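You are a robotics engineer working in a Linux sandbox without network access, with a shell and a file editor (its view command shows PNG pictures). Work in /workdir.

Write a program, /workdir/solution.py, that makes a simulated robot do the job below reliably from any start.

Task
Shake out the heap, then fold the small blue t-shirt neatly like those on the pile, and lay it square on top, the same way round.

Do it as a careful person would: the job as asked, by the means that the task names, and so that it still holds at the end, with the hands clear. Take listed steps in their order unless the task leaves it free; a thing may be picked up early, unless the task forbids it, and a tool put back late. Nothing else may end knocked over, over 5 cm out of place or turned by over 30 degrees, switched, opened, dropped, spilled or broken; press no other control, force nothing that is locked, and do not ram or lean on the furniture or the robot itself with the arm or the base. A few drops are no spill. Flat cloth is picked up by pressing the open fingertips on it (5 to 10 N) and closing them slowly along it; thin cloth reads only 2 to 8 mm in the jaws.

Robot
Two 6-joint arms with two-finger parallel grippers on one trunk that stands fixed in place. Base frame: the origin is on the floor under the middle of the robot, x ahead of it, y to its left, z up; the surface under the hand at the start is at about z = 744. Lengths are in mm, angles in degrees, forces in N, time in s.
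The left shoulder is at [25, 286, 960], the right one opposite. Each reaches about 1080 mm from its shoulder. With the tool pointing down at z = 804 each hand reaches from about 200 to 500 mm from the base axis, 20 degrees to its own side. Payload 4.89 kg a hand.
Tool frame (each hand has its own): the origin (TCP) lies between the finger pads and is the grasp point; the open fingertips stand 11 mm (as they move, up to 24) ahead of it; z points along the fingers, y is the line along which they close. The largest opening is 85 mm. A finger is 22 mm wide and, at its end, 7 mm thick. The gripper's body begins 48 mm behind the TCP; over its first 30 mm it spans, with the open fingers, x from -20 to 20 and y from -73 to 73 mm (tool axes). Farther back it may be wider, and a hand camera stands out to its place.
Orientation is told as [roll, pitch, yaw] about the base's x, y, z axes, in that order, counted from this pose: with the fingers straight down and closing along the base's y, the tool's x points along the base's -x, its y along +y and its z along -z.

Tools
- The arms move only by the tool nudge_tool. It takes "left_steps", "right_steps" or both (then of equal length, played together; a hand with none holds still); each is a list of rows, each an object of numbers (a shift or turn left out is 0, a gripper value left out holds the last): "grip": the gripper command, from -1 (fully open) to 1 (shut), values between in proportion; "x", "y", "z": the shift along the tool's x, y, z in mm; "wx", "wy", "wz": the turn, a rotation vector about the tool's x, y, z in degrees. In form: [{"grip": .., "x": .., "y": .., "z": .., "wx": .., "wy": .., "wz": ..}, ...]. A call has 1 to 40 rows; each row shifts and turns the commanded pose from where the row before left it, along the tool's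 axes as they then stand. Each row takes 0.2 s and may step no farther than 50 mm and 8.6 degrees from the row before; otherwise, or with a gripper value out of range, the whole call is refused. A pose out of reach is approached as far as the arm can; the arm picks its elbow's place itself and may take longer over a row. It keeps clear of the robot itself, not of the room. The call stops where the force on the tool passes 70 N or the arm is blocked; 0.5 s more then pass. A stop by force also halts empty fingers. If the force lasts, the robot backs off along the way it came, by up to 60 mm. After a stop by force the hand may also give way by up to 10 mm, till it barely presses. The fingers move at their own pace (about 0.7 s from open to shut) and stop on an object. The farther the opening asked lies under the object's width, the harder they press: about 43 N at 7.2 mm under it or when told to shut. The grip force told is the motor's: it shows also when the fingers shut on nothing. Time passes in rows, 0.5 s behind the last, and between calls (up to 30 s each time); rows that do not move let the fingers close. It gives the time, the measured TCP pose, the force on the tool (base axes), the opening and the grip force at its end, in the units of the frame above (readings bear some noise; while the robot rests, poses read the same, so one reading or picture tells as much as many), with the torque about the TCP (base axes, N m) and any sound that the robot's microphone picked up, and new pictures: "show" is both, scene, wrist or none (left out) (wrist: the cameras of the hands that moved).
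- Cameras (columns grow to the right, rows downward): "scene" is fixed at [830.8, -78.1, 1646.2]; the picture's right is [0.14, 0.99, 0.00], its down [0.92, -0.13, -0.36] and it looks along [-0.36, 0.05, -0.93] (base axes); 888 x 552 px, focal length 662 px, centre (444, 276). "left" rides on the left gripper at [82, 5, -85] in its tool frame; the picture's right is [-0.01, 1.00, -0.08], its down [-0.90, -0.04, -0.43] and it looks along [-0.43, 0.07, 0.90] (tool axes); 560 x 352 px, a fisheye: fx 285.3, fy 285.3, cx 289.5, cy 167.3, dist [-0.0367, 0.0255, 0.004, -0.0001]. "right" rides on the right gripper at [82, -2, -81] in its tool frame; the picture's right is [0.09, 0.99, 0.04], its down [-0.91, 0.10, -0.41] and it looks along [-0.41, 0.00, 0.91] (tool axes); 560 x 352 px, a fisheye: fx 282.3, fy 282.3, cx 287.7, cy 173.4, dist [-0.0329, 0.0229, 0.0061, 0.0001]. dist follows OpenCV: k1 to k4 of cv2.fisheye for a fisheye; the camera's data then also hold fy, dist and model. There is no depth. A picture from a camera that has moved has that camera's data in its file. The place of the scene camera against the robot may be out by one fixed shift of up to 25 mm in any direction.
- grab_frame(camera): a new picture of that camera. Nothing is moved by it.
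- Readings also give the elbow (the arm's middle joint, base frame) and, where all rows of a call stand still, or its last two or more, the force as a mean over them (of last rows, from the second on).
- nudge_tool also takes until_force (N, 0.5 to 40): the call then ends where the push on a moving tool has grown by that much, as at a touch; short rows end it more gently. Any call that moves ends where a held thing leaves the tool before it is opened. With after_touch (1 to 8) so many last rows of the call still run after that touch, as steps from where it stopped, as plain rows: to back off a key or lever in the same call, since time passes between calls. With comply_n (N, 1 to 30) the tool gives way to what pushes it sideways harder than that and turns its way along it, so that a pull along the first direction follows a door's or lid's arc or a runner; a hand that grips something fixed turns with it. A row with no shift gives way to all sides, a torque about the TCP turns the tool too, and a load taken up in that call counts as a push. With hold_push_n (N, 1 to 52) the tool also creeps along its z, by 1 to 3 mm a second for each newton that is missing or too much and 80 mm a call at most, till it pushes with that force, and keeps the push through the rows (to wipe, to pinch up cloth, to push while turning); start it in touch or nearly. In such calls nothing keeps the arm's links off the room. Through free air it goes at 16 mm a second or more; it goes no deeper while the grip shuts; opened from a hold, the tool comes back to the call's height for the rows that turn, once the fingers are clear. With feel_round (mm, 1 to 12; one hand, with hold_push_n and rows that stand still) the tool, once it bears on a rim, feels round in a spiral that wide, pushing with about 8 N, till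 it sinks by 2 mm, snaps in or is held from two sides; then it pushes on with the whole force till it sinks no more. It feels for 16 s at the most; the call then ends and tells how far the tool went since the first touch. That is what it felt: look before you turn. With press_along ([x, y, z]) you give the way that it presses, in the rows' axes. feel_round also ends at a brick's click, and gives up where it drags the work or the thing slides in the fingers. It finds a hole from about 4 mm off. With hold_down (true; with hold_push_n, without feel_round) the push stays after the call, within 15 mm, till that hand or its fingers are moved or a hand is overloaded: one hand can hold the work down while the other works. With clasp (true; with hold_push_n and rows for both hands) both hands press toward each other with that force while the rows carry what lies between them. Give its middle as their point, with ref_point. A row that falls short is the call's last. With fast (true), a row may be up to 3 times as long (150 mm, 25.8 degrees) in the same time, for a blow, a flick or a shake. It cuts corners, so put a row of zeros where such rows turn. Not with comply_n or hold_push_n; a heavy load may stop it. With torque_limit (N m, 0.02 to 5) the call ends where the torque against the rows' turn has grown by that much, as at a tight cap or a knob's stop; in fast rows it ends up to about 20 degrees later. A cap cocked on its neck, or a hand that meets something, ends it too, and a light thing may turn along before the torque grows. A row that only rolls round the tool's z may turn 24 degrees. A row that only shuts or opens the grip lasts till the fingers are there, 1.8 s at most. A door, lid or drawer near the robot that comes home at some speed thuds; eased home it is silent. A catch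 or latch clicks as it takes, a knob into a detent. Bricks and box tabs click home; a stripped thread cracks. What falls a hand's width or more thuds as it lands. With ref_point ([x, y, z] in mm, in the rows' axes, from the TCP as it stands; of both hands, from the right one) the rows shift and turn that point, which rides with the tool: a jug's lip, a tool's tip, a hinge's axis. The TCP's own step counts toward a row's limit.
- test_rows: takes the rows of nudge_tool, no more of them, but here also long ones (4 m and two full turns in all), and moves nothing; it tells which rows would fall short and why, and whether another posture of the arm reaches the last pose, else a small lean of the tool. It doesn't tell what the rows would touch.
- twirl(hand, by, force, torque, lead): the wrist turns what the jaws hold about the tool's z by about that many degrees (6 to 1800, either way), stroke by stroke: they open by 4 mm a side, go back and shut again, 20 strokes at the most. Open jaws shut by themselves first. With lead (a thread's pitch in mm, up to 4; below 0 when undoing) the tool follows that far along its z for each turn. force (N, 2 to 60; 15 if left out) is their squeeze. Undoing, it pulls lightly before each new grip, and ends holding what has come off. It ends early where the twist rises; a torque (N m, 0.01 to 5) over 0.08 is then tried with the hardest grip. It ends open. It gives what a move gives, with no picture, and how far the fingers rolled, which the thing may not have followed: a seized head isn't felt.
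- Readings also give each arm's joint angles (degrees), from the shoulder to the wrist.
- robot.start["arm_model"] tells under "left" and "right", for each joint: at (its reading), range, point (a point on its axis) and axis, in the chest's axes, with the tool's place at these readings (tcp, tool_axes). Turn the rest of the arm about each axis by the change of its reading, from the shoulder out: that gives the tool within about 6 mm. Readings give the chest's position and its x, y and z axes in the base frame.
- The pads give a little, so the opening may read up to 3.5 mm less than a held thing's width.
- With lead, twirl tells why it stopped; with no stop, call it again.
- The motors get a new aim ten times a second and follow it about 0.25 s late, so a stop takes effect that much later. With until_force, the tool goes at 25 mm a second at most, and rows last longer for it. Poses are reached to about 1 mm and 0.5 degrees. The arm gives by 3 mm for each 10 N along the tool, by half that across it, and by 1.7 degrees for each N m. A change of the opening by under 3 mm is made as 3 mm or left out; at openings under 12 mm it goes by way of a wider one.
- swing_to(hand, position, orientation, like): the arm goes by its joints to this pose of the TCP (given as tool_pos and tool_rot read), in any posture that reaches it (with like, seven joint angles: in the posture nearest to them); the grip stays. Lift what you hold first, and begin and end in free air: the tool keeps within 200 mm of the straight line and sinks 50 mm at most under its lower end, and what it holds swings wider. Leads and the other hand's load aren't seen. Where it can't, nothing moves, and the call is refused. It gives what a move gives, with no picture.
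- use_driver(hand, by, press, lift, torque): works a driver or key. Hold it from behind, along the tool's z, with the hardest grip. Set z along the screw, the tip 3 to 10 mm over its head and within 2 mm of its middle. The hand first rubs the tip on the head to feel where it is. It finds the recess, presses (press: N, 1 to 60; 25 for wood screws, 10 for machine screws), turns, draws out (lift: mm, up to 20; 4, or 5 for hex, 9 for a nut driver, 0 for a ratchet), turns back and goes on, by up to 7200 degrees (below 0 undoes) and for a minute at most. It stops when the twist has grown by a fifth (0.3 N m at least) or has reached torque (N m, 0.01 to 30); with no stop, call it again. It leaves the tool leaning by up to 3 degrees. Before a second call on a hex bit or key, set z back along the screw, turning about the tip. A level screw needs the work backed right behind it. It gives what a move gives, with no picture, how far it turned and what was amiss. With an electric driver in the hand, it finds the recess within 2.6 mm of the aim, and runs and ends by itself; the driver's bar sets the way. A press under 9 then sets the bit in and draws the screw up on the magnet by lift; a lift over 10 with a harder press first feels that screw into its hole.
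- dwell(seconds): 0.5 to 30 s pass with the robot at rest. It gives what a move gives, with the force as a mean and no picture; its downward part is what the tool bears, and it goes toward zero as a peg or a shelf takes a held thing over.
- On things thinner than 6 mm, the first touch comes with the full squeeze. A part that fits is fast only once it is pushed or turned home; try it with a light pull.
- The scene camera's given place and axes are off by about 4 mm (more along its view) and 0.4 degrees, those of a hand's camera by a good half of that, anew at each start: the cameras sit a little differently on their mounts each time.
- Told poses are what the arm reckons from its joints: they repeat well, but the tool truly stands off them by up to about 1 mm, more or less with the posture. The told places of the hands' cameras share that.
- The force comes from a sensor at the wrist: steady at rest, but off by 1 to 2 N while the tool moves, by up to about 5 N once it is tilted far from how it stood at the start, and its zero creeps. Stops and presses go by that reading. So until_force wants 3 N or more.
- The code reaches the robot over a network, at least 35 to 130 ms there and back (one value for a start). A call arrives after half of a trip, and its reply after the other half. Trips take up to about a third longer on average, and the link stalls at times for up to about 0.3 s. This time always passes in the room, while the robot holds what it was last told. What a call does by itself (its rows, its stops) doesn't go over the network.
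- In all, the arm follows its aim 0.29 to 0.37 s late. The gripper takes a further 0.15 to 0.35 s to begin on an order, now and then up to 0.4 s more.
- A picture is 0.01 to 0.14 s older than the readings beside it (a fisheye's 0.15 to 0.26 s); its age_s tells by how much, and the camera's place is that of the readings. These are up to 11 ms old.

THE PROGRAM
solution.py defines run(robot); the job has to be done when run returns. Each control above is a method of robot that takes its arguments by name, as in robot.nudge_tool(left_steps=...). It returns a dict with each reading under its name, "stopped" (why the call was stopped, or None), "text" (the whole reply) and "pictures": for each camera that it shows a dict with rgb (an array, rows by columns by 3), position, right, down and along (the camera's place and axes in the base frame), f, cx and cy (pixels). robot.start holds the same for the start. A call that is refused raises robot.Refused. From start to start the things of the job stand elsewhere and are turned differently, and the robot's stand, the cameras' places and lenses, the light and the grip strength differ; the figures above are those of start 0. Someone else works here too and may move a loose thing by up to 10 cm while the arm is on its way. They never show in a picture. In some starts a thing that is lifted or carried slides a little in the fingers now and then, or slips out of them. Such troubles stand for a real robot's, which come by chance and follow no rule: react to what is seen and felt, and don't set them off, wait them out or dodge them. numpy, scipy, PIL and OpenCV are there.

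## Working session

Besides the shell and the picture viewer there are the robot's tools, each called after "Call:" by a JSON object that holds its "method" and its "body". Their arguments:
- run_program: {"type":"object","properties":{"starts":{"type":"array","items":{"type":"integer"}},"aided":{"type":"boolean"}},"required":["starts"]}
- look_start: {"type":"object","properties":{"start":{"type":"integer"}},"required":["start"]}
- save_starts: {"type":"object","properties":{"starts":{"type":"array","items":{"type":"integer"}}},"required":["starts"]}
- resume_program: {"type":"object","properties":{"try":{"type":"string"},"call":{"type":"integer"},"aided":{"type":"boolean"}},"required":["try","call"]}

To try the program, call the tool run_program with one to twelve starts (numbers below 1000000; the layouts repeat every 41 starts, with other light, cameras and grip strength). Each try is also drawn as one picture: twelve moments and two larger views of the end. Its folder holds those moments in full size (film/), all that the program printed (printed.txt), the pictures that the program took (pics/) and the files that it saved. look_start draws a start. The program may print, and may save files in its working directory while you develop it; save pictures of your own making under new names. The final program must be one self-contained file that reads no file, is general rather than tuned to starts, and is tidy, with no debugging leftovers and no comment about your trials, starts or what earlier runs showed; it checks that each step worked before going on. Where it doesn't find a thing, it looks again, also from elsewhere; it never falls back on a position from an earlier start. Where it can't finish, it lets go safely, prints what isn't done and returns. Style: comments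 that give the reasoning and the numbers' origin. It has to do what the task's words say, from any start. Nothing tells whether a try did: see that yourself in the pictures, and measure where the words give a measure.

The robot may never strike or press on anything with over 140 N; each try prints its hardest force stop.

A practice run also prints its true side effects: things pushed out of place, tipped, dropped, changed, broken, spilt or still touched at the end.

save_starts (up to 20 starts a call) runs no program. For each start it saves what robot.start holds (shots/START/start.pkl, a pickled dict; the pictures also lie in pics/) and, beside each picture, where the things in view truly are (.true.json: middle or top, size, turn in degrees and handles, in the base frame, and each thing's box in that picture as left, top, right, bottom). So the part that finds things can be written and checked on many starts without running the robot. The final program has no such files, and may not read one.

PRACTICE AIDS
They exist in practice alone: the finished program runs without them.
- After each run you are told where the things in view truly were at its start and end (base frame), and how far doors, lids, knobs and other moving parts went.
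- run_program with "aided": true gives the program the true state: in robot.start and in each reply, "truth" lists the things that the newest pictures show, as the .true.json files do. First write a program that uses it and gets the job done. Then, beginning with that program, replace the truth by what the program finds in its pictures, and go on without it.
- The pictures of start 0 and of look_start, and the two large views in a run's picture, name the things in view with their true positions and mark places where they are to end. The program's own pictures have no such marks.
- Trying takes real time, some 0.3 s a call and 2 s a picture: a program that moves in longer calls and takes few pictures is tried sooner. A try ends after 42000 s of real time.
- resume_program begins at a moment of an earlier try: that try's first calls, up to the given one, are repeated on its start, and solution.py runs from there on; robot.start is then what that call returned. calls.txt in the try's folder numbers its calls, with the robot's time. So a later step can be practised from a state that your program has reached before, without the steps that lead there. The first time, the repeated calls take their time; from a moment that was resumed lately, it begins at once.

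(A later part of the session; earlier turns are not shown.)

View /workdir/pics/m0.png

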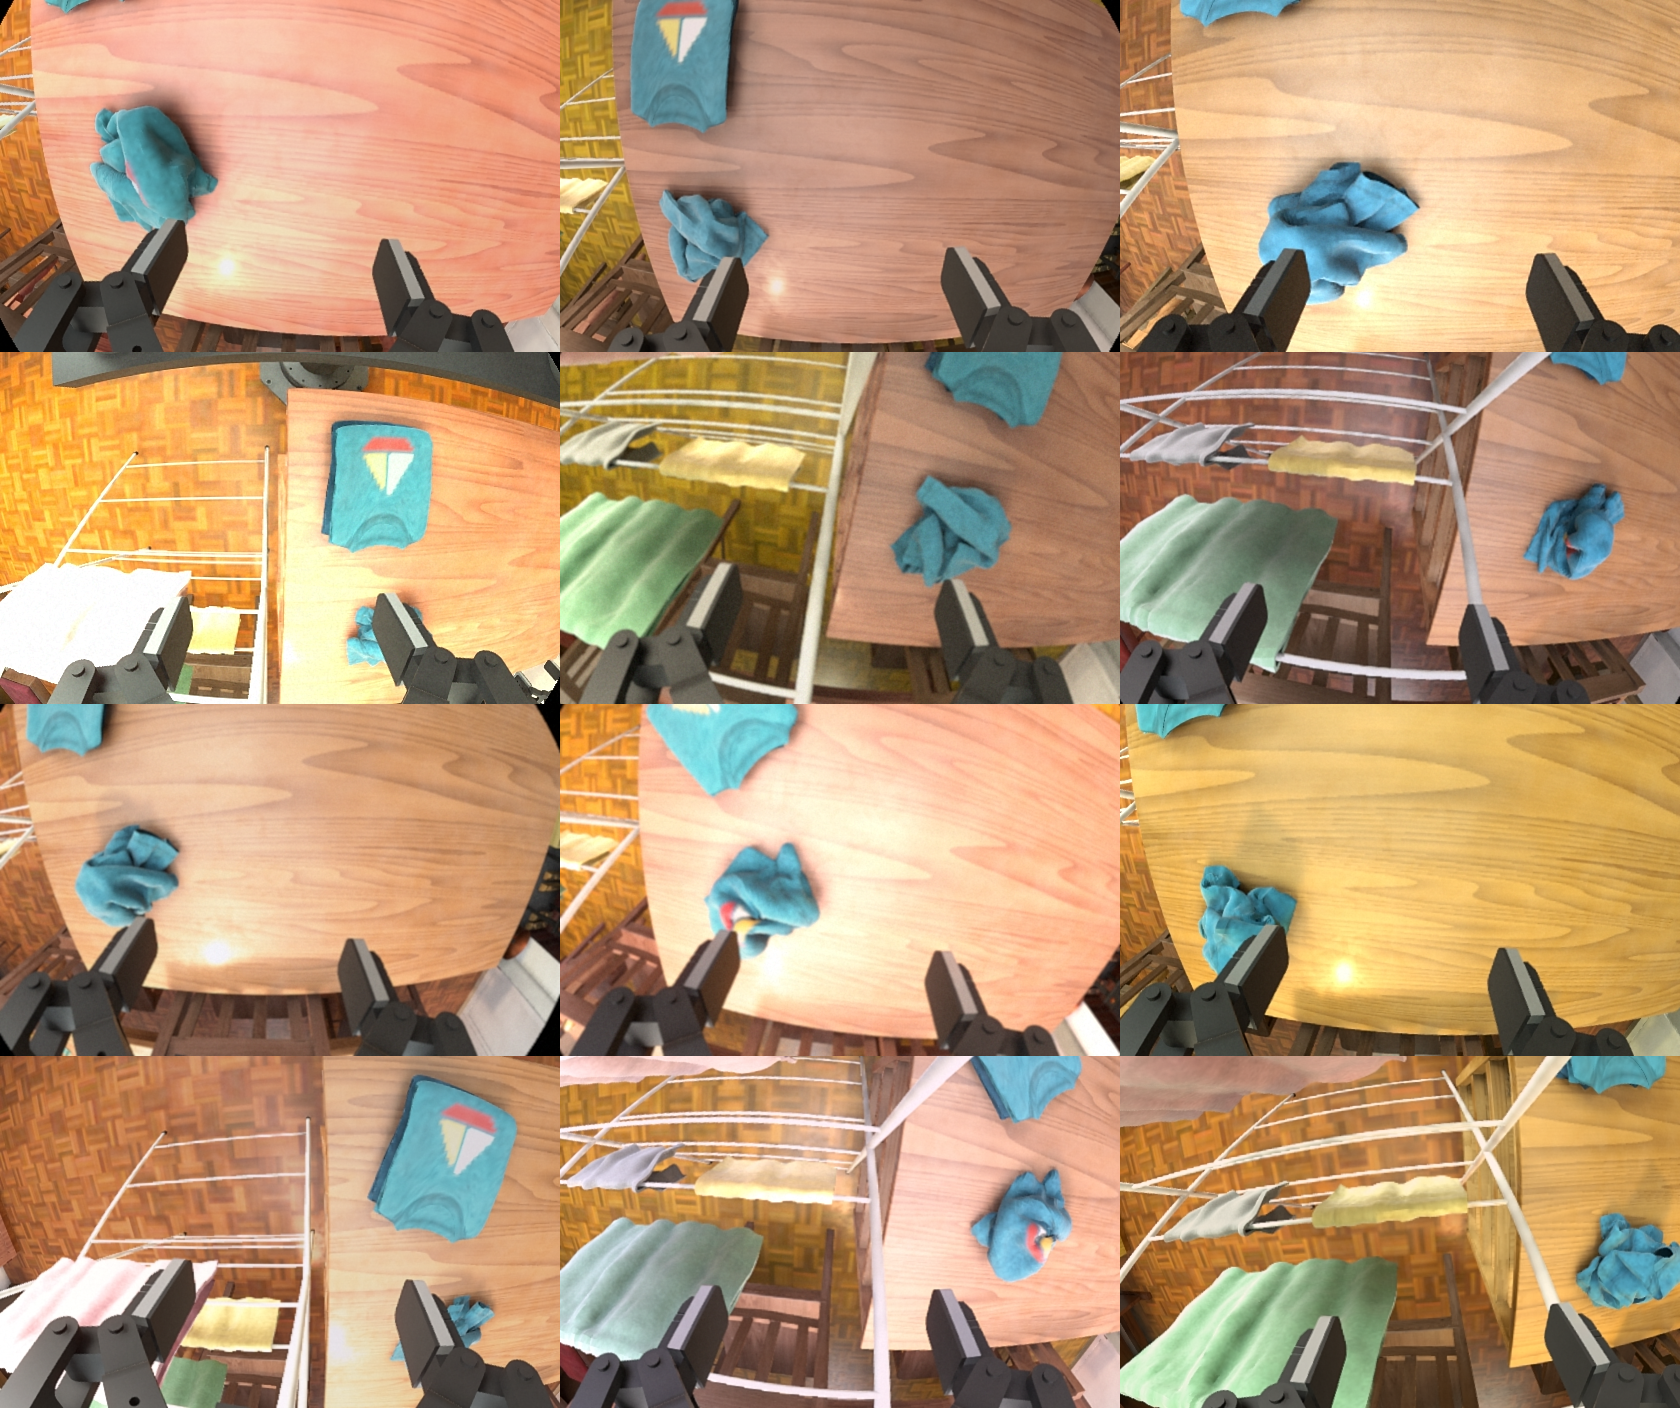

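View /workdir/pics/m1.png

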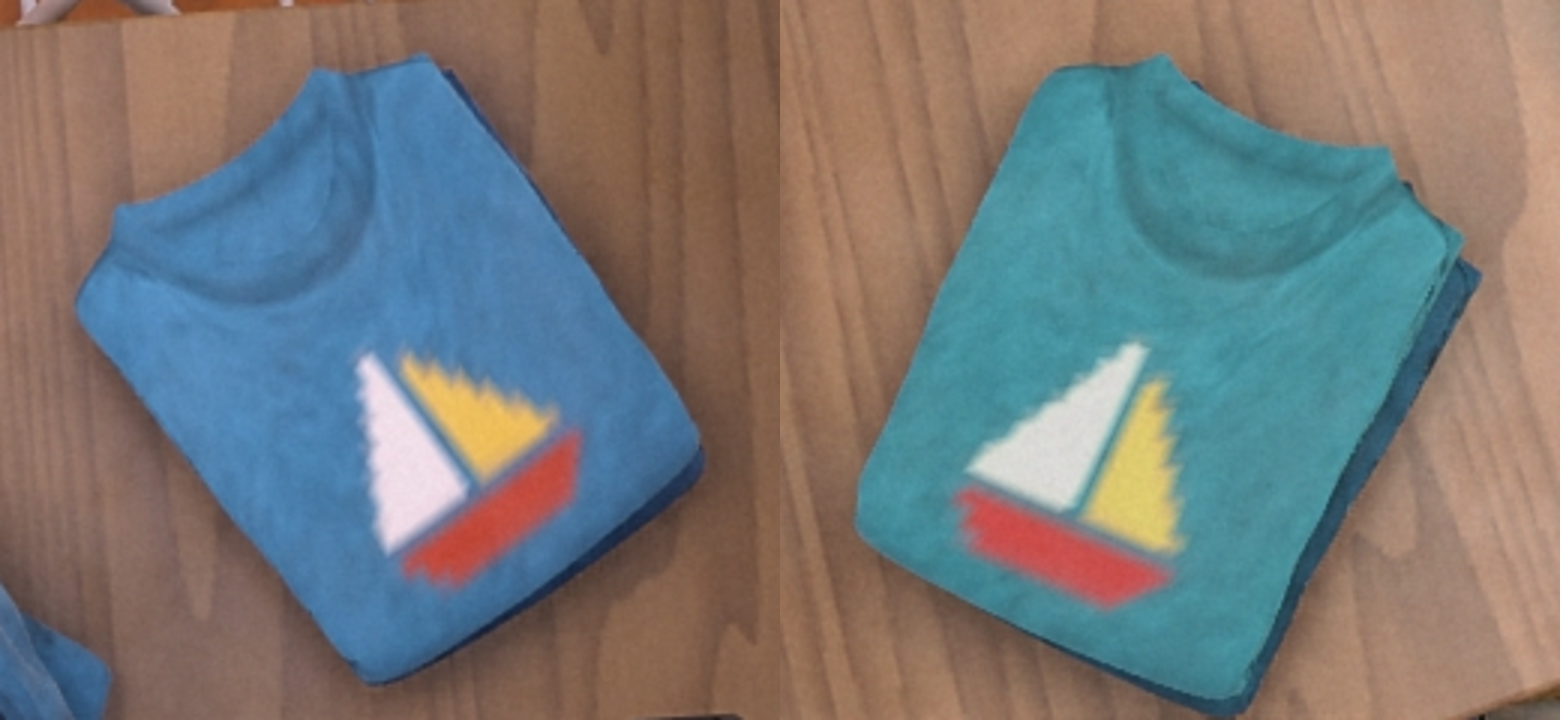

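```bash
mkdir -p /workdir/dev; cd /workdir/dev; cat > geo.py <<'EOF'
import numpy as np, cv2
from scipy.spatial.transform import Rotation as Rot
R0=np.diag([-1.,1.,-1.])
def rot_of(rpy): return Rot.from_euler('xyz',rpy,degrees=True).as_matrix()@R0
def project(cam,P):
    P=np.asarray(P,float); d=P-np.asarray(cam['position'])
    x,y,z=(d@np.asarray(cam[k]) for k in('right','down','along'))
    if cam.get('model')=='fisheye':
        r=np.hypot(x,y); th=np.arctan2(r,z); k=cam['dist']; t2=th*th
        s=th*(1+t2*(k[0]+t2*(k[1]+t2*(k[2]+t2*k[3]))))/np.maximum(r,1e-9)
        s=np.where(th<1.45,s,1e3)
    else:
        s=np.where(z>1,1/np.maximum(z,1),1e3)
    return np.stack([cam['cx']+cam['f']*x*s,cam['cy']+cam.get('fy',cam['f'])*y*s],-1)
def ray(cam,uv):
    uv=np.asarray(uv,float)
    x=(uv[...,0]-cam['cx'])/cam['f']; y=(uv[...,1]-cam['cy'])/cam.get('fy',cam['f']); z=np.ones_like(x)
    if cam.get('model')=='fisheye':
        rd=np.maximum(np.hypot(x,y),1e-9); th=rd.copy(); k=cam['dist']
        for _ in range(12):
            t2=th*th; th=rd/(1+t2*(k[0]+t2*(k[1]+t2*(k[2]+t2*k[3]))))
        x,y,z=x/rd*np.sin(th),y/rd*np.sin(th),np.cos(th)
    d=x[...,None]*np.asarray(cam['right'])+y[...,None]*np.asarray(cam['down'])+z[...,None]*np.asarray(cam['along'])
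    return d/np.linalg.norm(d,axis=-1,keepdims=True)
def on_plane(cam,uv,z):
    d=ray(cam,uv); p=np.asarray(cam['position'])
    return p+d*((z-p[2])/d[...,2])[...,None]
def ortho(cam,z,x0,x1,y0,y1,res):
    X,Y=np.meshgrid(np.arange(x0,x1,res),np.arange(y0,y1,res),indexing='ij')
    uv=project(cam,np.stack([X,Y,np.full_like(X,z)],-1)).astype(np.float32)
    return cv2.remap(cam['rgb'],uv[...,0],uv[...,1],cv2.INTER_LINEAR)
EOF
cd /workdir; python3 -c "
from PIL import Image
W=Image.new('RGB',(888*2,552*2))
for i,s in enumerate([16,7,14,3]):
    W.paste(Image.open(f'shots/{s}/pics/000_scene.png'),((i%2)*888,(i//2)*552))
W.save(f'pics/m0.png')
import json
for s in [16,4]:
  for c in ['scene','right']:
    for t in json.load(open(f'shots/{s}/pics/000_{c}.true.json'))['things']: print(s,c,t)
"
```

```text
16 scene {'name': 'small blue t-shirt', 'centre': [811.0, 93.0, 774.0], 'corners': [[915.0, 100.0, 736.0], [766.0, 181.0, 741.0], [727.0, 25.0, 741.0], [849.0, -10.0, 740.0]], 'top_z': 856.0, 'own_corners': [[795.0, 125.0, 736.0], [846.0, 8.0, 736.0], [806.0, 17.0, 765.0], [750.0, 32.0, 736.0]], 'lies_open': 0.17, 'neck': [760.0, 105.0, 818.0], 'box': [320, 386, 432, 493]}
16 scene {'name': 'guest towel', 'centre': [504.0, -426.0, 954.0], 'corners': [[521.0, -569.0, 1013.0], [508.0, -283.0, 885.0], [486.0, -279.0, 846.0], [497.0, -567.0, 897.0]], 'top_z': 1057.0, 'own_corners': [[486.0, -279.0, 846.0], [499.0, -566.0, 851.0], [520.0, -562.0, 851.0], [507.0, -284.0, 856.0]], 'lies_open': 0.07, 'box': [446, 40, 516, 170]}
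16 scene {'name': 'hand towel', 'centre': [765.0, -459.0, 934.0], 'corners': [[779.0, -602.0, 1042.0], [757.0, -314.0, 891.0], [756.0, -313.0, 872.0], [761.0, -601.0, 1042.0]], 'top_z': 1058.0, 'own_corners': [[758.0, -319.0, 806.0], [762.0, -598.0, 811.0], [772.0, -591.0, 812.0], [765.0, -323.0, 817.0]], 'lies_open': 0.06, 'box': [278, 0, 356, 199]}
16 scene {'name': 'wash cloth', 'centre': [678.0, -319.0, 766.0], 'corners': [[696.0, -415.0, 772.0], [680.0, -221.0, 718.0], [666.0, -222.0, 792.0], [663.0, -412.0, 708.0]], 'top_z': 824.0, 'own_corners': [[672.0, -222.0, 702.0], [663.0, -412.0, 708.0], [701.0, -408.0, 712.0], [680.0, -221.0, 718.0]], 'lies_open': 0.12, 'box': [370, 135, 419, 253]}
16 scene {'name': 'face flannel', 'centre': [850.0, -542.0, 1227.0], 'corners': [[864.0, -668.0, 1260.0], [854.0, -417.0, 1169.0], [837.0, -416.0, 1253.0], [838.0, -664.0, 1162.0]], 'top_z': 1291.0, 'own_corners': [[843.0, -417.0, 1159.0], [838.0, -664.0, 1162.0], [865.0, -661.0, 1166.0], [854.0, -417.0, 1169.0]], 'lies_open': 0.11, 'box': [204, 0, 247, 48]}
16 scene {'name': 'folded small t-shirt', 'centre': [415.0, 15.0, 765.0], 'corners': [[517.0, -63.0, 771.0], [487.0, 121.0, 770.0], [291.0, 63.0, 767.0], [314.0, -74.0, 767.0]], 'top_z': 775.0, 'box': [526, 263, 674, 399]}
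16 right {'name': 'small blue t-shirt', 'centre': [811.0, 93.0, 774.0], 'corners': [[915.0, 100.0, 736.0], [766.0, 181.0, 741.0], [727.0, 25.0, 741.0], [849.0, -10.0, 740.0]], 'top_z': 856.0, 'own_corners': [[795.0, 125.0, 736.0], [846.0, 8.0, 736.0], [806.0, 17.0, 765.0], [750.0, 32.0, 736.0]], 'lies_open': 0.17, 'neck': [760.0, 105.0, 818.0], 'box': [453, 156, 567, 259]}
16 right {'name': 'guest towel', 'centre': [504.0, -426.0, 954.0], 'corners': [[521.0, -569.0, 1013.0], [508.0, -283.0, 885.0], [486.0, -279.0, 846.0], [497.0, -567.0, 897.0]], 'top_z': 1057.0, 'own_corners': [[486.0, -279.0, 846.0], [499.0, -566.0, 851.0], [520.0, -562.0, 851.0], [507.0, -284.0, 856.0]], 'lies_open': 0.07, 'box': [-55, -141, 291, 96]}
16 right {'name': 'hand towel', 'centre': [765.0, -459.0, 934.0], 'corners': [[779.0, -602.0, 1042.0], [757.0, -314.0, 891.0], [756.0, -313.0, 872.0], [761.0, -601.0, 1042.0]], 'top_z': 1058.0, 'own_corners': [[758.0, -319.0, 806.0], [762.0, -598.0, 811.0], [772.0, -591.0, 812.0], [765.0, -323.0, 817.0]], 'lies_open': 0.06, 'box': [-28, 190, 281, 399]}
16 right {'name': 'wash cloth', 'centre': [678.0, -319.0, 766.0], 'corners': [[696.0, -415.0, 772.0], [680.0, -221.0, 718.0], [666.0, -222.0, 792.0], [663.0, -412.0, 708.0]], 'top_z': 824.0, 'own_corners': [[672.0, -222.0, 702.0], [663.0, -412.0, 708.0], [701.0, -408.0, 712.0], [680.0, -221.0, 718.0]], 'lies_open': 0.12, 'box': [191, 120, 349, 172]}
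16 right {'name': 'face flannel', 'centre': [850.0, -542.0, 1227.0], 'corners': [[864.0, -668.0, 1260.0], [854.0, -417.0, 1169.0], [837.0, -416.0, 1253.0], [838.0, -664.0, 1162.0]], 'top_z': 1291.0, 'own_corners': [[843.0, -417.0, 1159.0], [838.0, -664.0, 1162.0], [865.0, -661.0, 1166.0], [854.0, -417.0, 1169.0]], 'lies_open': 0.11}
16 right {'name': 'folded small t-shirt', 'centre': [415.0, 15.0, 765.0], 'corners': [[517.0, -63.0, 771.0], [487.0, 121.0, 770.0], [291.0, 63.0, 767.0], [314.0, -74.0, 767.0]], 'top_z': 775.0, 'box': [412, -120, 569, 60]}
4 scene {'name': 'small blue t-shirt', 'centre': [739.0, 133.0, 775.0], 'corners': [[839.0, 92.0, 745.0], [666.0, 231.0, 747.0], [637.0, 182.0, 747.0], [790.0, 17.0, 751.0]], 'top_z': 854.0, 'own_corners': [[661.0, 127.0, 745.0], [732.0, 138.0, 745.0], [791.0, 37.0, 744.0], [683.0, 209.0, 744.0]], 'lies_open': 0.21, 'neck': [824.0, 113.0, 748.0], 'box': [364, 345, 568, 501]}
4 scene {'name': 'guest towel', 'centre': [501.0, -424.0, 962.0], 'corners': [[517.0, -568.0, 1022.0], [507.0, -281.0, 893.0], [484.0, -277.0, 854.0], [493.0, -565.0, 906.0]], 'top_z': 1066.0, 'own_corners': [[484.0, -277.0, 854.0], [495.0, -564.0, 859.0], [516.0, -560.0, 860.0], [506.0, -282.0, 865.0]], 'lies_open': 0.07, 'box': [0, 0, 237, 113]}
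4 scene {'name': 'hand towel', 'centre': [762.0, -459.0, 942.0], 'corners': [[775.0, -602.0, 1050.0], [755.0, -314.0, 899.0], [754.0, -313.0, 881.0], [757.0, -601.0, 1051.0]], 'top_z': 1066.0, 'own_corners': [[756.0, -319.0, 815.0], [758.0, -598.0, 820.0], [768.0, -591.0, 821.0], [763.0, -323.0, 826.0]], 'lies_open': 0.06, 'box': [0, 175, 110, 296]}
4 scene {'name': 'wash cloth', 'centre': [676.0, -319.0, 774.0], 'corners': [[694.0, -415.0, 780.0], [679.0, -220.0, 727.0], [665.0, -222.0, 801.0], [661.0, -411.0, 717.0]], 'top_z': 833.0, 'own_corners': [[671.0, -222.0, 711.0], [661.0, -411.0, 717.0], [699.0, -408.0, 721.0], [679.0, -220.0, 727.0]], 'lies_open': 0.12, 'box': [65, 200, 239, 295]}
4 scene {'name': 'face flannel', 'centre': [846.0, -543.0, 1236.0], 'corners': [[859.0, -669.0, 1269.0], [851.0, -418.0, 1177.0], [834.0, -417.0, 1262.0], [833.0, -665.0, 1171.0]], 'top_z': 1300.0, 'own_corners': [[840.0, -418.0, 1168.0], [833.0, -665.0, 1171.0], [861.0, -662.0, 1175.0], [851.0, -418.0, 1177.0]], 'lies_open': 0.11}
4 scene {'name': 'folded small t-shirt', 'centre': [432.0, 24.0, 773.0], 'corners': [[557.0, -5.0, 780.0], [455.0, 151.0, 779.0], [299.0, 18.0, 776.0], [376.0, -98.0, 775.0]], 'top_z': 784.0, 'box': [396, 102, 557, 258]}
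4 right {'name': 'small blue t-shirt', 'centre': [739.0, 133.0, 775.0], 'corners': [[839.0, 92.0, 745.0], [666.0, 231.0, 747.0], [637.0, 182.0, 747.0], [790.0, 17.0, 751.0]], 'top_z': 854.0, 'own_corners': [[661.0, 127.0, 745.0], [732.0, 138.0, 745.0], [791.0, 37.0, 744.0], [683.0, 209.0, 744.0]], 'lies_open': 0.21, 'neck': [824.0, 113.0, 748.0], 'box': [407, 100, 510, 206]}
4 right {'name': 'guest towel', 'centre': [501.0, -424.0, 962.0], 'corners': [[517.0, -568.0, 1022.0], [507.0, -281.0, 893.0], [484.0, -277.0, 854.0], [493.0, -565.0, 906.0]], 'top_z': 1066.0, 'own_corners': [[484.0, -277.0, 854.0], [495.0, -564.0, 859.0], [516.0, -560.0, 860.0], [506.0, -282.0, 865.0]], 'lies_open': 0.07, 'box': [-32, -115, 259, 65]}
4 right {'name': 'hand towel', 'centre': [762.0, -459.0, 942.0], 'corners': [[775.0, -602.0, 1050.0], [755.0, -314.0, 899.0], [754.0, -313.0, 881.0], [757.0, -601.0, 1051.0]], 'top_z': 1066.0, 'own_corners': [[756.0, -319.0, 815.0], [758.0, -598.0, 820.0], [768.0, -591.0, 821.0], [763.0, -323.0, 826.0]], 'lies_open': 0.06, 'box': [-12, 145, 233, 298]}
4 right {'name': 'wash cloth', 'centre': [676.0, -319.0, 774.0], 'corners': [[694.0, -415.0, 780.0], [679.0, -220.0, 727.0], [665.0, -222.0, 801.0], [661.0, -411.0, 717.0]], 'top_z': 833.0, 'own_corners': [[671.0, -222.0, 711.0], [661.0, -411.0, 717.0], [699.0, -408.0, 721.0], [679.0, -220.0, 727.0]], 'lies_open': 0.12, 'box': [162, 84, 296, 126]}
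4 right {'name': 'face flannel', 'centre': [846.0, -543.0, 1236.0], 'corners': [[859.0, -669.0, 1269.0], [851.0, -418.0, 1177.0], [834.0, -417.0, 1262.0], [833.0, -665.0, 1171.0]], 'top_z': 1300.0, 'own_corners': [[840.0, -418.0, 1168.0], [833.0, -665.0, 1171.0], [861.0, -662.0, 1175.0], [851.0, -418.0, 1177.0]], 'lies_open': 0.11, 'box': [-18, 343, 53, 455]}
4 right {'name': 'folded small t-shirt', 'centre': [432.0, 24.0, 773.0], 'corners': [[557.0, -5.0, 780.0], [455.0, 151.0, 779.0], [299.0, 18.0, 776.0], [376.0, -98.0, 775.0]], 'top_z': 784.0, 'box': [372, -120, 532, 73]}
```

View /workdir/pics/m0.png

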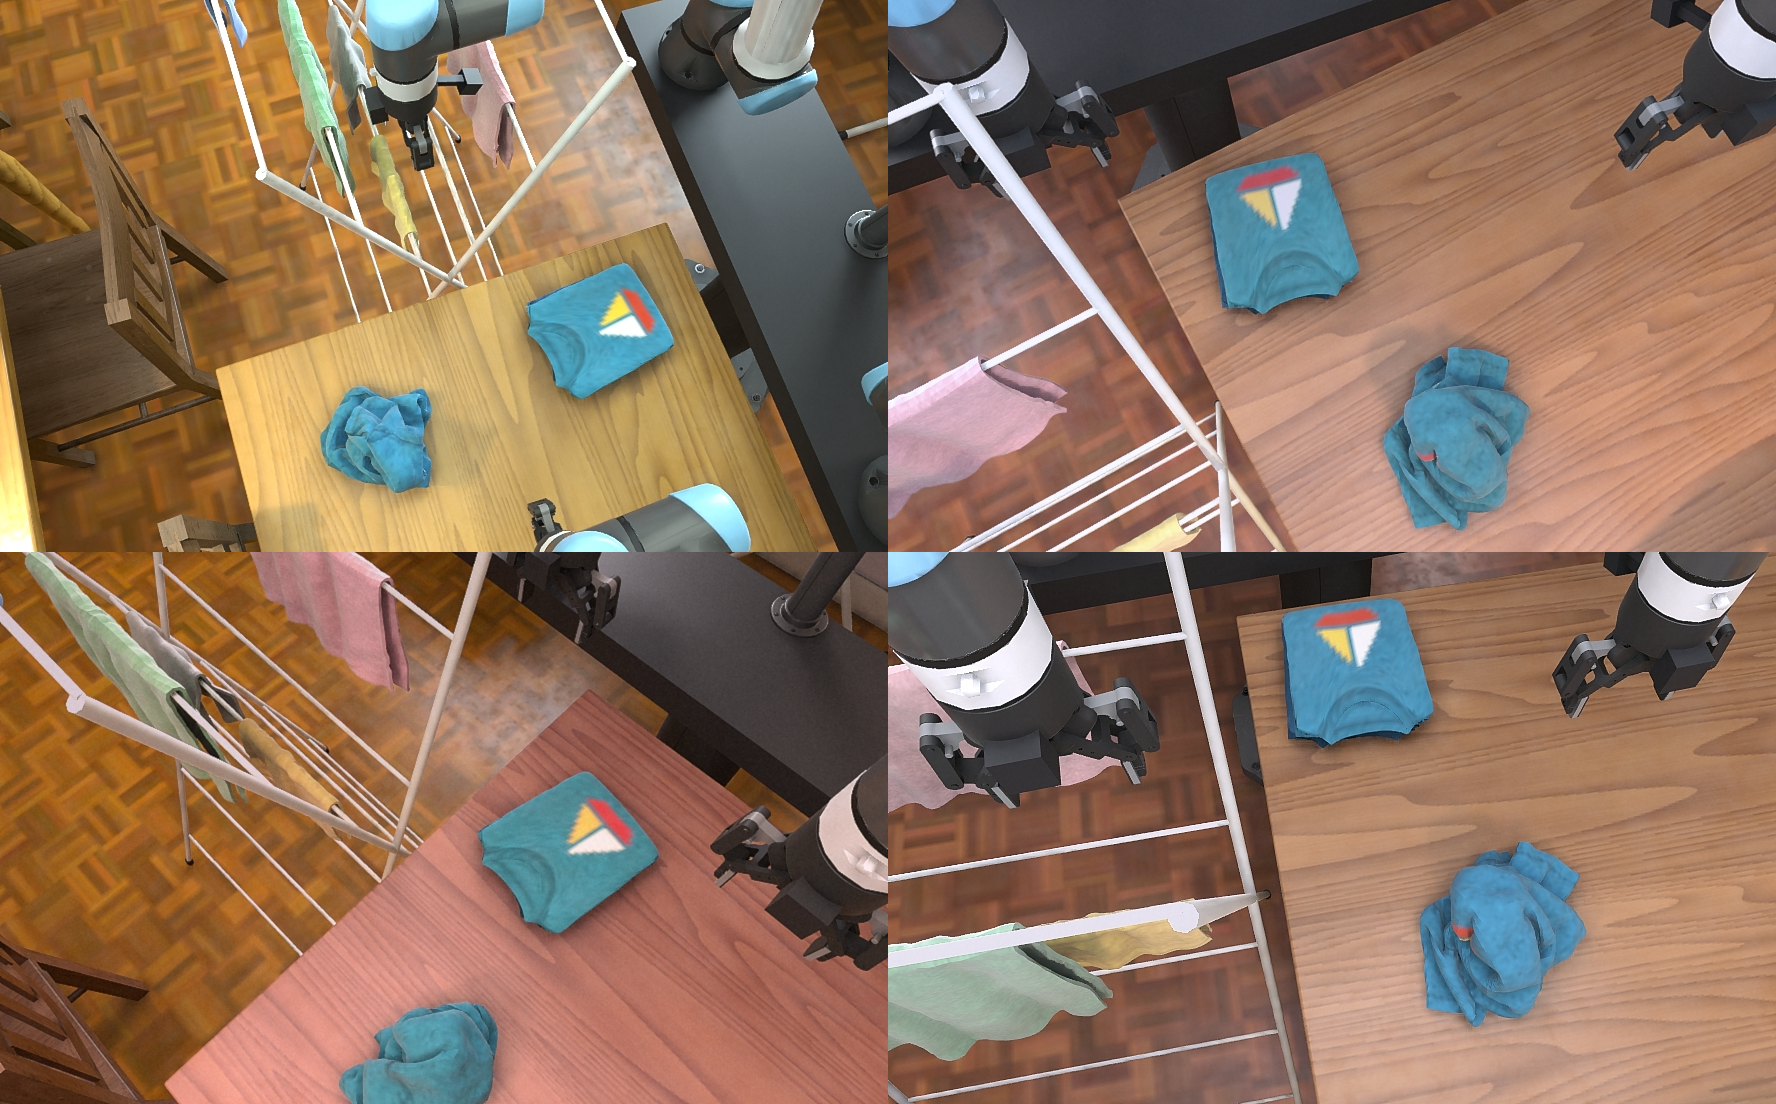

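```bash
cd /workdir/dev; cat > mot.py <<'EOF'
import time, pickle
class Bot:
    def __init__(s,robot):
        s.r=robot; s.last=robot.start; s.n=0; s.t0=time.time()
    def pose(s,h): return np.array(s.last[h+'_tool_pos'],float), rot_of(s.last[h+'_tool_rot'])
    def rows(s,h,poses):
        p,R=s.pose(h); out=[]
        for q,Q,*g in poses:
            d=R.T@(np.asarray(q,float)-p); w=Rot.from_matrix(R.T@Q).as_rotvec(degrees=True)
            row=dict(zip(('x','y','z','wx','wy','wz'),map(float,[*d,*w])))
            if g and g[0] is not None: row['grip']=float(g[0])
            out.append(row); p,R=np.asarray(q,float),Q
        return out
    def play(s,paths,**kw):
        n=len(next(iter(paths.values())))
        for i in range(0,n,40):
            s.last=s.r.nudge_tool(**{h+'_steps':s.rows(h,p[i:i+40]) for h,p in paths.items()},**kw)
            if s.last['stopped']: print('stopped',s.last['stopped']); break
        return s.last
    def line(s,a,b,step=40,n=None):
        (p,R),(q,Q)=a,b; p=np.asarray(p,float); q=np.asarray(q,float)
        w=Rot.from_matrix(R.T@Q).as_rotvec()
        n=n or int(max(1,np.ceil(np.linalg.norm(q-p)/step),np.ceil(np.degrees(np.linalg.norm(w))/7.5)))
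        return [(p+(q-p)*k/n,R@Rot.from_rotvec(w*k/n).as_matrix()) for k in range(1,n+1)]
    def go(s,h,q,Q=None,step=40,grip=None,**kw):
        a=s.pose(h); Q=a[1] if Q is None else Q
        return s.play({h:[(*x,grip) for x in s.line(a,(q,Q),step)]},**kw)
    def raw(s,h,rows,**kw):
        s.last=s.r.nudge_tool(**{h+'_steps':rows},**kw); return s.last
    def snap(s,c,tag=''):
        r=s.r.grab_frame(camera=c); s.n+=1
        cam=r['pictures'][c]
        pickle.dump({'cam':cam,'truth':r.get('truth'),'state':{k:v for k,v in s.last.items() if k not in('pictures','truth')}},open(f'snap{s.n:03d}_{c}_{tag}.pkl','wb'))
        for t in r.get('truth') or []:
            if t['name'].startswith('small'): print('   truth',{k:t[k] for k in('own_corners','lies_open','neck','top_z') if k in t})
        return cam
    def say(s,tag,h='left'):
        l=s.last
        print(f"[{time.time()-s.t0:.0f}s clk {l['clock']}] {tag}",l[h+'_tool_pos'],l[h+'_tool_rot'],'F',l[h+'_force'],'w',l[h+'_grip_width'],'j',l[h+'_joint angles'],l['stopped'])
EOF
cat > e1.py <<'EOF'
def run(robot):
    b=Bot(robot)
    t=[t for t in robot.start['truth'] if t['name'].startswith('small')][0]
    c=np.array(t['centre'])
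    b.go('left',[600,350,1250],rot_of([0,25,0])); b.say('high'); b.snap('left','high'); b.say('snap')
    b.go('left',[500,300,1250],rot_of([-65,25,0])); b.say('side'); b.snap('left','side')
    b.go('left',[750,300,1200],rot_of([-75,25,-20])); b.say('side2'); b.snap('left','side2')
    b.go('left',[c[0],c[1],950],rot_of([0,0,0])); b.say('above')
    b.go('left',[c[0],c[1],800],step=20); b.say('down')
    b.go('left',[c[0],c[1],740],step=5,until_force=5); b.say('touch'); print(b.last['text'])
    b.raw('left',[{'grip':1}]); b.say('shut'); print(b.last['text'])
    b.go('left',[c[0],c[1],950]); b.say('lift')
    b.go('left',[650,200,1250]); b.say('lift'); b.snap('scene','hang'); b.snap('right','hang'); b.snap('left','hang')
    b.raw('left',[{'z':80},{},{'z':-80},{}]*3,fast=True); b.say('shake'); print(b.last['text']); b.snap('right','hang')
    b.go('left',[650,100,1100]); 
    b.go('left',[650,550,790]); b.say('laid')
    b.raw('left',[{'grip':-1}]); b.say('open')
    b.go('left',[650,550,900]);
    b.go('left',[650,350,1150],rot_of([0,25,0])); b.say('high'); b.snap('left','high');b.snap('scene','high')
    print(robot.test_rows(right_steps=[{'y':400},{'z':330},{'x':-200},{'y':200}])['text'])
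EOF
cat geo.py mot.py e1.py > ../solution.py
```

```text
(no output)
```

Call:
{"method": "run_program", "body": {"starts": [0], "aided": true}}

```text
start 0: the program ran to its end; ended at 38 s after 25 calls; force stops 0; side effects: none; picture: runs/003_start0/film.png
truly, at the start (base frame, mm): small blue t-shirt middle [744.0, 37.0, 779.0], its own corners (two of the hem, then the upper outer ends) [[754.0, 80.0, 746.0], [770.0, 29.0, 746.0], [745.0, -79.0, 745.0], [689.0, 81.0, 745.0]], the middle of its top edge [741.0, 7.0, 801.0], 18% lying open; guest towel middle [453.0, -498.0, 963.0], its own corners [[451.0, -349.0, 856.0], [432.0, -636.0, 860.0], [454.0, -634.0, 861.0], [472.0, -357.0, 866.0]], 7% lying open; folded small t-shirt middle [420.0, -51.0, 774.0]; folded small t-shirt middle [412.0, -49.0, 754.0]
truly, at the end (base frame, mm): small blue t-shirt middle [649.0, 536.0, 770.0], its own corners (two of the hem, then the upper outer ends) [[668.0, 542.0, 753.0], [674.0, 543.0, 757.0], [648.0, 435.0, 755.0], [591.0, 451.0, 746.0]], the middle of its top edge [655.0, 511.0, 769.0], 20% lying open; guest towel middle [453.0, -498.0, 963.0], its own corners [[451.0, -349.0, 856.0], [432.0, -636.0, 860.0], [454.0, -634.0, 861.0], [472.0, -357.0, 866.0]], 7% lying open; folded small t-shirt middle [420.0, -51.0, 774.0]; folded small t-shirt middle [412.0, -49.0, 754.0]
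 1225.0], 'top_z': 1295.0}
   truth {'own_corners': [[667.0, 205.0, 1194.0], [673.0, 204.0, 1205.0], [648.0, 141.0, 1141.0], [594.0, 221.0, 1108.0]], 'lies_open': 0.11, 'neck': [652.0, 195.0, 1225.0], 'top_z': 1295.0}
   truth {'own_corners': [[667.0, 205.0, 1194.0], [673.0, 204.0, 1205.0], [648.0, 139.0, 1142.0], [595.0, 220.0, 1108.0]], 'lies_open': 0.11, 'neck': [652.0, 195.0, 1225.0], 'top_z': 1295.0}
[341s clk 26.9] shake [649.5, 201.3, 1249.2] [0.3, 0.1, -0.2] F [-0.4, 0.4, -1.3] w 14.4 j [8.2, 20.1, 0.0, 50.1, 70.1, 90.3, 8.0] None
clock: 26.9
left_tool_pos: [649.5, 201.3, 1249.2]
left_tool_rot: [0.3, 0.1, -0.2]
left_force: [-0.4, 0.4, -1.3]
left_torque: [-0.01, -0.06, -0.03]
left_grip_width: 14.4
left_grip_force: 41.0
left_joint angles: [8.2, 20.1, 0.0, 50.1, 70.1, 90.3, 8.0]
left_elbow: [203.9, 392.0, 1358.6]
right_tool_pos: [334.8, -196.6, 1087.5]
right_tool_rot: [0.1, 0.2, -0.2]
right_force: [0.0, 0.0, -0.3]
right_torque: [0.0, -0.02, 0.02]
right_grip_width: 85.2
right_grip_force: 0.1
right_joint angles: [16.8, -22.6, 0.0, 115.9, 93.1, 89.9, 16.9]
right_elbow: [-98.2, -460.1, 1351.9]
left joints allow a turn about the tool's z of: [180.0, -160.0]
chest position: [0.1, -0.1, 960.0]
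chest axes: [[1.0, 0.0, 0.0], [0.0, 1.0, 0.0], [0.0, 0.0, 1.0]]
   truth {'own_corners': [[667.0, 205.0, 1194.0], [673.0, 204.0, 1204.0], [649.0, 141.0, 1140.0], [596.0, 220.0, 1106.0]], 'lies_open': 0.11, 'neck': [652.0, 196.0, 1224.0], 'top_z': 1295.0}
[472s clk 32.3] laid [650.4, 548.5, 789.3] [0.1, 0.1, -0.2] F [-0.6, -1.2, 2.8] w 14.4 j [-25.0, 31.9, 0.0, 105.6, 137.5, 90.1, -25.3] None
[495s clk 34.1] open [650.7, 549.0, 787.2] [0.1, 0.0, -0.3] F [-0.1, -0.1, -0.3] w 84.8 j [-25.1, 32.2, 0.0, 105.7, 137.9, 90.1, -25.4] None
[508s clk 38.0] high [651.1, 349.7, 1150.7] [0.0, 24.9, 0.4] F [-0.2, -0.3, 0.5] w 84.8 j [-5.4, 29.5, 0.0, 48.3, 53.0, 92.1, -4.6] None
   truth {'own_corners': [[668.0, 542.0, 753.0], [674.0, 543.0, 757.0], [648.0, 435.0, 755.0], [591.0, 451.0, 746.0]], 'lies_open': 0.2, 'neck': [655.0, 511.0, 769.0], 'top_z': 832.0}
   truth {'own_corners': [[668.0, 542.0, 753.0], [674.0, 543.0, 757.0], [648.0, 435.0, 755.0], [591.0, 451.0, 746.0]], 'lies_open': 0.2, 'neck': [655.0, 511.0, 769.0], 'top_z': 832.0}
right hand would fall short: row 1, 2, 3, 4 (row 1: the arm would meet the other arm; short by 31.0 mm and 0.0 degrees; no clear posture reaches the last pose from here; it does with the tool turned by [30.0, 0.0, 0.0] degrees about the base axes)
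```

```bash
cd /workdir; ls -R runs/003_start0; grep '^\[' runs/003_start0/printed.txt; cat runs/003_start0/calls.txt | cut -c1-200
```

```text
runs/003_start0:
calls.txt
film
film.png
pics
printed.txt
snap001_left_high.pkl
snap002_left_side.pkl
snap003_left_side2.pkl
snap004_scene_hang.pkl
snap005_right_hang.pkl
snap006_left_hang.pkl
snap007_right_hang.pkl
snap008_left_high.pkl
snap009_scene_high.pkl
solution.py

runs/003_start0/film:
00_0s.png
01_5s.png
02_5s.png
03_11s.png
04_19s.png
05_24s.png
06_24s.png
07_29s.png
08_34s.png
09_38s.png
10_38s.png
11_38s.png

runs/003_start0/pics:
000_left.json
000_left.png
000_right.json
000_right.png
000_scene.json
000_scene.png
002_left.json
002_left.png
005_left.json
005_left.png
007_left.json
007_left.png
016_scene.json
016_scene.png
017_right.json
017_right.png
018_left.json
018_left.png
020_right.json
020_right.png
028_left.json
028_left.png
029_scene.json
029_scene.png
[2s clk 2.4] high [599.9, 350.5, 1249.7] [-0.2, 24.6, 0.0] F [-0.7, -0.3, 0.5] w 85.2 j [-5.9, 25.9, 0.0, 38.6, 39.9, 92.2, -5.3] None
[3s clk 2.4] snap [599.9, 350.5, 1249.7] [-0.2, 24.6, 0.0] F [-0.7, -0.3, 0.5] w 85.2 j [-5.9, 25.9, 0.0, 38.6, 39.9, 92.2, -5.3] None
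[5s clk 5.0] side [500.1, 300.0, 1251.1] [-64.6, 25.3, 0.2] F [-2.2, -0.4, 0.4] w 85.2 j [-27.3, 4.0, 0.0, 79.5, 27.6, 43.9, -36.4] None
[8s clk 7.6] side2 [718.2, 299.8, 1205.5] [-73.9, 25.1, -17.5] F [-2.4, -0.4, 0.2] w 85.2 j [-17.2, 59.0, 0.0, 3.6, -6.1, 43.6, -48.2] None
[12s clk 10.7] above [742.8, 37.0, 950.7] [-0.1, 0.0, -0.1] F [0.0, 0.1, 0.3] w 85.2 j [19.4, 42.6, 0.0, 59.3, 101.8, 89.9, 19.3] None
[26s clk 13.1] down [743.2, 36.9, 800.0] [0.0, 0.1, -0.1] F [-0.2, 0.6, 0.1] w 85.2 j [19.4, 50.5, 0.0, 68.1, 118.5, 90.0, 19.3] None
[68s clk 15.5] touch [744.1, 36.8, 771.4] [0.3, 0.0, -0.1] F [0.3, -0.3, 2.9] w 85.2 j [19.5, 52.8, 0.0, 68.5, 121.2, 90.2, 19.4] stopped in row 9 (left hand): the force on the tool changed by as much as was asked; the commanded pose now lies on the row's line, as far along as the tool got
[164s clk 18.9] shut [745.3, 36.7, 778.6] [0.4, -0.2, -0.2] F [-1.7, 1.1, 16.1] w 15.1 j [19.5, 52.4, 0.0, 68.2, 120.6, 90.4, 19.3] None
[211s clk 20.7] lift [743.9, 38.0, 941.8] [0.3, 0.1, -0.2] F [-0.5, 0.1, -0.6] w 14.4 j [19.4, 43.1, 0.0, 59.5, 102.4, 90.3, 19.3] None
[268s clk 23.5] lift [649.4, 201.0, 1249.6] [0.3, 0.1, -0.1] F [0.0, 0.3, -0.8] w 14.4 j [8.2, 20.2, 0.0, 50.0, 70.0, 90.3, 8.0] None
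[341s clk 26.9] shake [649.5, 201.3, 1249.2] [0.3, 0.1, -0.2] F [-0.4, 0.4, -1.3] w 14.4 j [8.2, 20.1, 0.0, 50.1, 70.1, 90.3, 8.0] None
[472s clk 32.3] laid [650.4, 548.5, 789.3] [0.1, 0.1, -0.2] F [-0.6, -1.2, 2.8] w 14.4 j [-25.0, 31.9, 0.0, 105.6, 137.5, 90.1, -25.3] None
[495s clk 34.1] open [650.7, 549.0, 787.2] [0.1, 0.0, -0.3] F [-0.1, -0.1, -0.3] w 84.8 j [-25.1, 32.2, 0.0, 105.7, 137.9, 90.1, -25.4] None
[508s clk 38.0] high [651.1, 349.7, 1150.7] [0.0, 24.9, 0.4] F [-0.2, -0.3, 0.5] w 84.8 j [-5.4, 29.5, 0.0, 48.3, 53.0, 92.1, -4.6] None
1 2.4 s nudge_tool
2 2.5 s grab_frame
3 5.0 s nudge_tool
4 5.1 s grab_frame
5 7.6 s nudge_tool
6 7.7 s grab_frame
7 10.7 s nudge_tool
8 13.1 s nudge_tool
9 15.5 s nudge_tool
10 18.9 s nudge_tool
11 20.7 s nudge_tool
12 23.5 s nudge_tool
13 23.6 s grab_frame
14 23.6 s grab_frame
15 23.7 s grab_frame
16 26.9 s nudge_tool
17 27.0 s grab_frame
18 28.8 s nudge_tool
19 32.3 s nudge_tool
20 34.1 s nudge_tool
21 35.5 s nudge_tool
22 38.0 s nudge_tool
23 38.1 s grab_frame
24 38.2 s grab_frame
25 38.3 s test_rows
```

View /workdir/runs/003_start0/film.png

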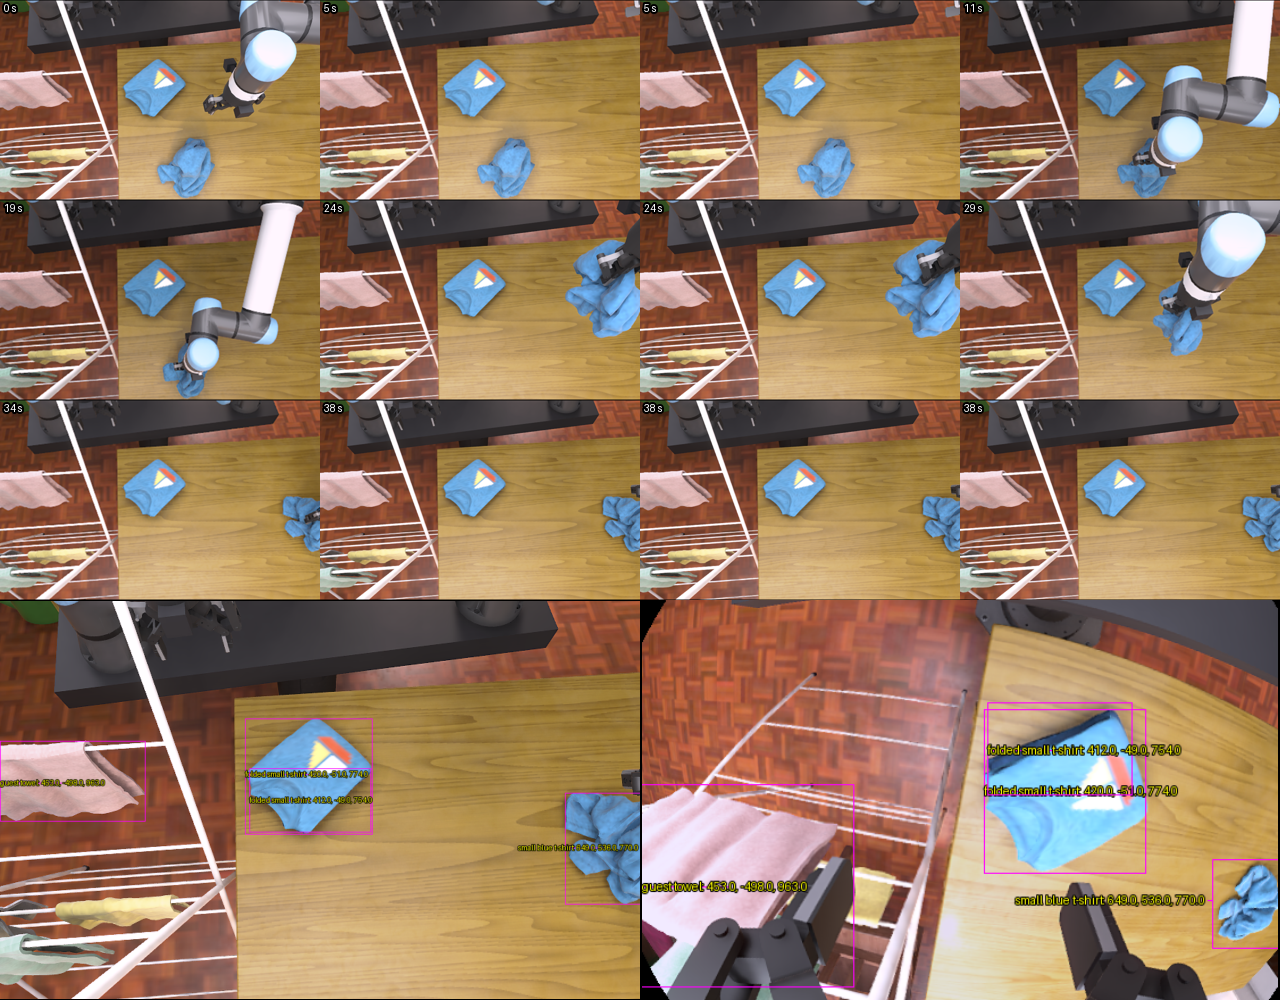

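```bash
cd /workdir; which gcc cc g++ clang tcc rustc go as ld node java; python3 --version; python3 - <<'EOF'
import pkgutil
print([m.name for m in pkgutil.iter_modules() if 'site-packages' in str(m.module_finder) or 'dist-packages' in str(m.module_finder)])
EOF
lscpu | head -30
cat > dev/mont.py <<'EOF'
import sys
from PIL import Image, ImageDraw
def mont(files,out,cols=3,w=560):
    ims=[Image.open(f).convert('RGB') for f in files]
    ims=[i.resize((w,int(i.height*w/i.width)),Image.BICUBIC) for i in ims]
    h=max(i.height for i in ims); rows=(len(ims)+cols-1)//cols
    W=Image.new('RGB',(w*cols,h*rows)); d=ImageDraw.Draw(W)
    for k,i in enumerate(ims):
        W.paste(i,((k%cols)*w,(k//cols)*h)); d.text(((k%cols)*w+3,(k//cols)*h+3),files[k].replace('runs/','').replace('/workdir/','').replace('pics/',''),fill=(255,255,255),stroke_width=1,stroke_fill=(0,0,0))
    W.save(out)
if __name__=='__main__':
    mont(sys.argv[4:],sys.argv[1],int(sys.argv[2]),int(sys.argv[3]))
EOF
p=runs/003_start0/pics; python3 dev/mont.py pics/m0.png 3 560 $p/002_left.png $p/005_left.png $p/007_left.png $p/016_scene.png $p/018_left.png $p/028_left.png
```

```text
Python 3.13.15
['OpenGL', 'PIL', 'absl', 'etils', 'fsspec', 'glfw', 'importlib_resources', 'mujoco', 'numpy', 'scipy', 'typing_extensions', 'zipp']which: no gcc in (/usr/local/sbin:/usr/local/bin:/usr/sbin:/usr/bin:/sbin:/bin)
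which: no cc in (/usr/local/sbin:/usr/local/bin:/usr/sbin:/usr/bin:/sbin:/bin)
which: no g++ in (/usr/local/sbin:/usr/local/bin:/usr/sbin:/usr/bin:/sbin:/bin)
which: no clang in (/usr/local/sbin:/usr/local/bin:/usr/sbin:/usr/bin:/sbin:/bin)
which: no tcc in (/usr/local/sbin:/usr/local/bin:/usr/sbin:/usr/bin:/sbin:/bin)
which: no rustc in (/usr/local/sbin:/usr/local/bin:/usr/sbin:/usr/bin:/sbin:/bin)
which: no go in (/usr/local/sbin:/usr/local/bin:/usr/sbin:/usr/bin:/sbin:/bin)
which: no as in (/usr/local/sbin:/usr/local/bin:/usr/sbin:/usr/bin:/sbin:/bin)
which: no ld in (/usr/local/sbin:/usr/local/bin:/usr/sbin:/usr/bin:/sbin:/bin)
which: no node in (/usr/local/sbin:/usr/local/bin:/usr/sbin:/usr/bin:/sbin:/bin)
which: no java in (/usr/local/sbin:/usr/local/bin:/usr/sbin:/usr/bin:/sbin:/bin)
bash: lscpu: command not found
```

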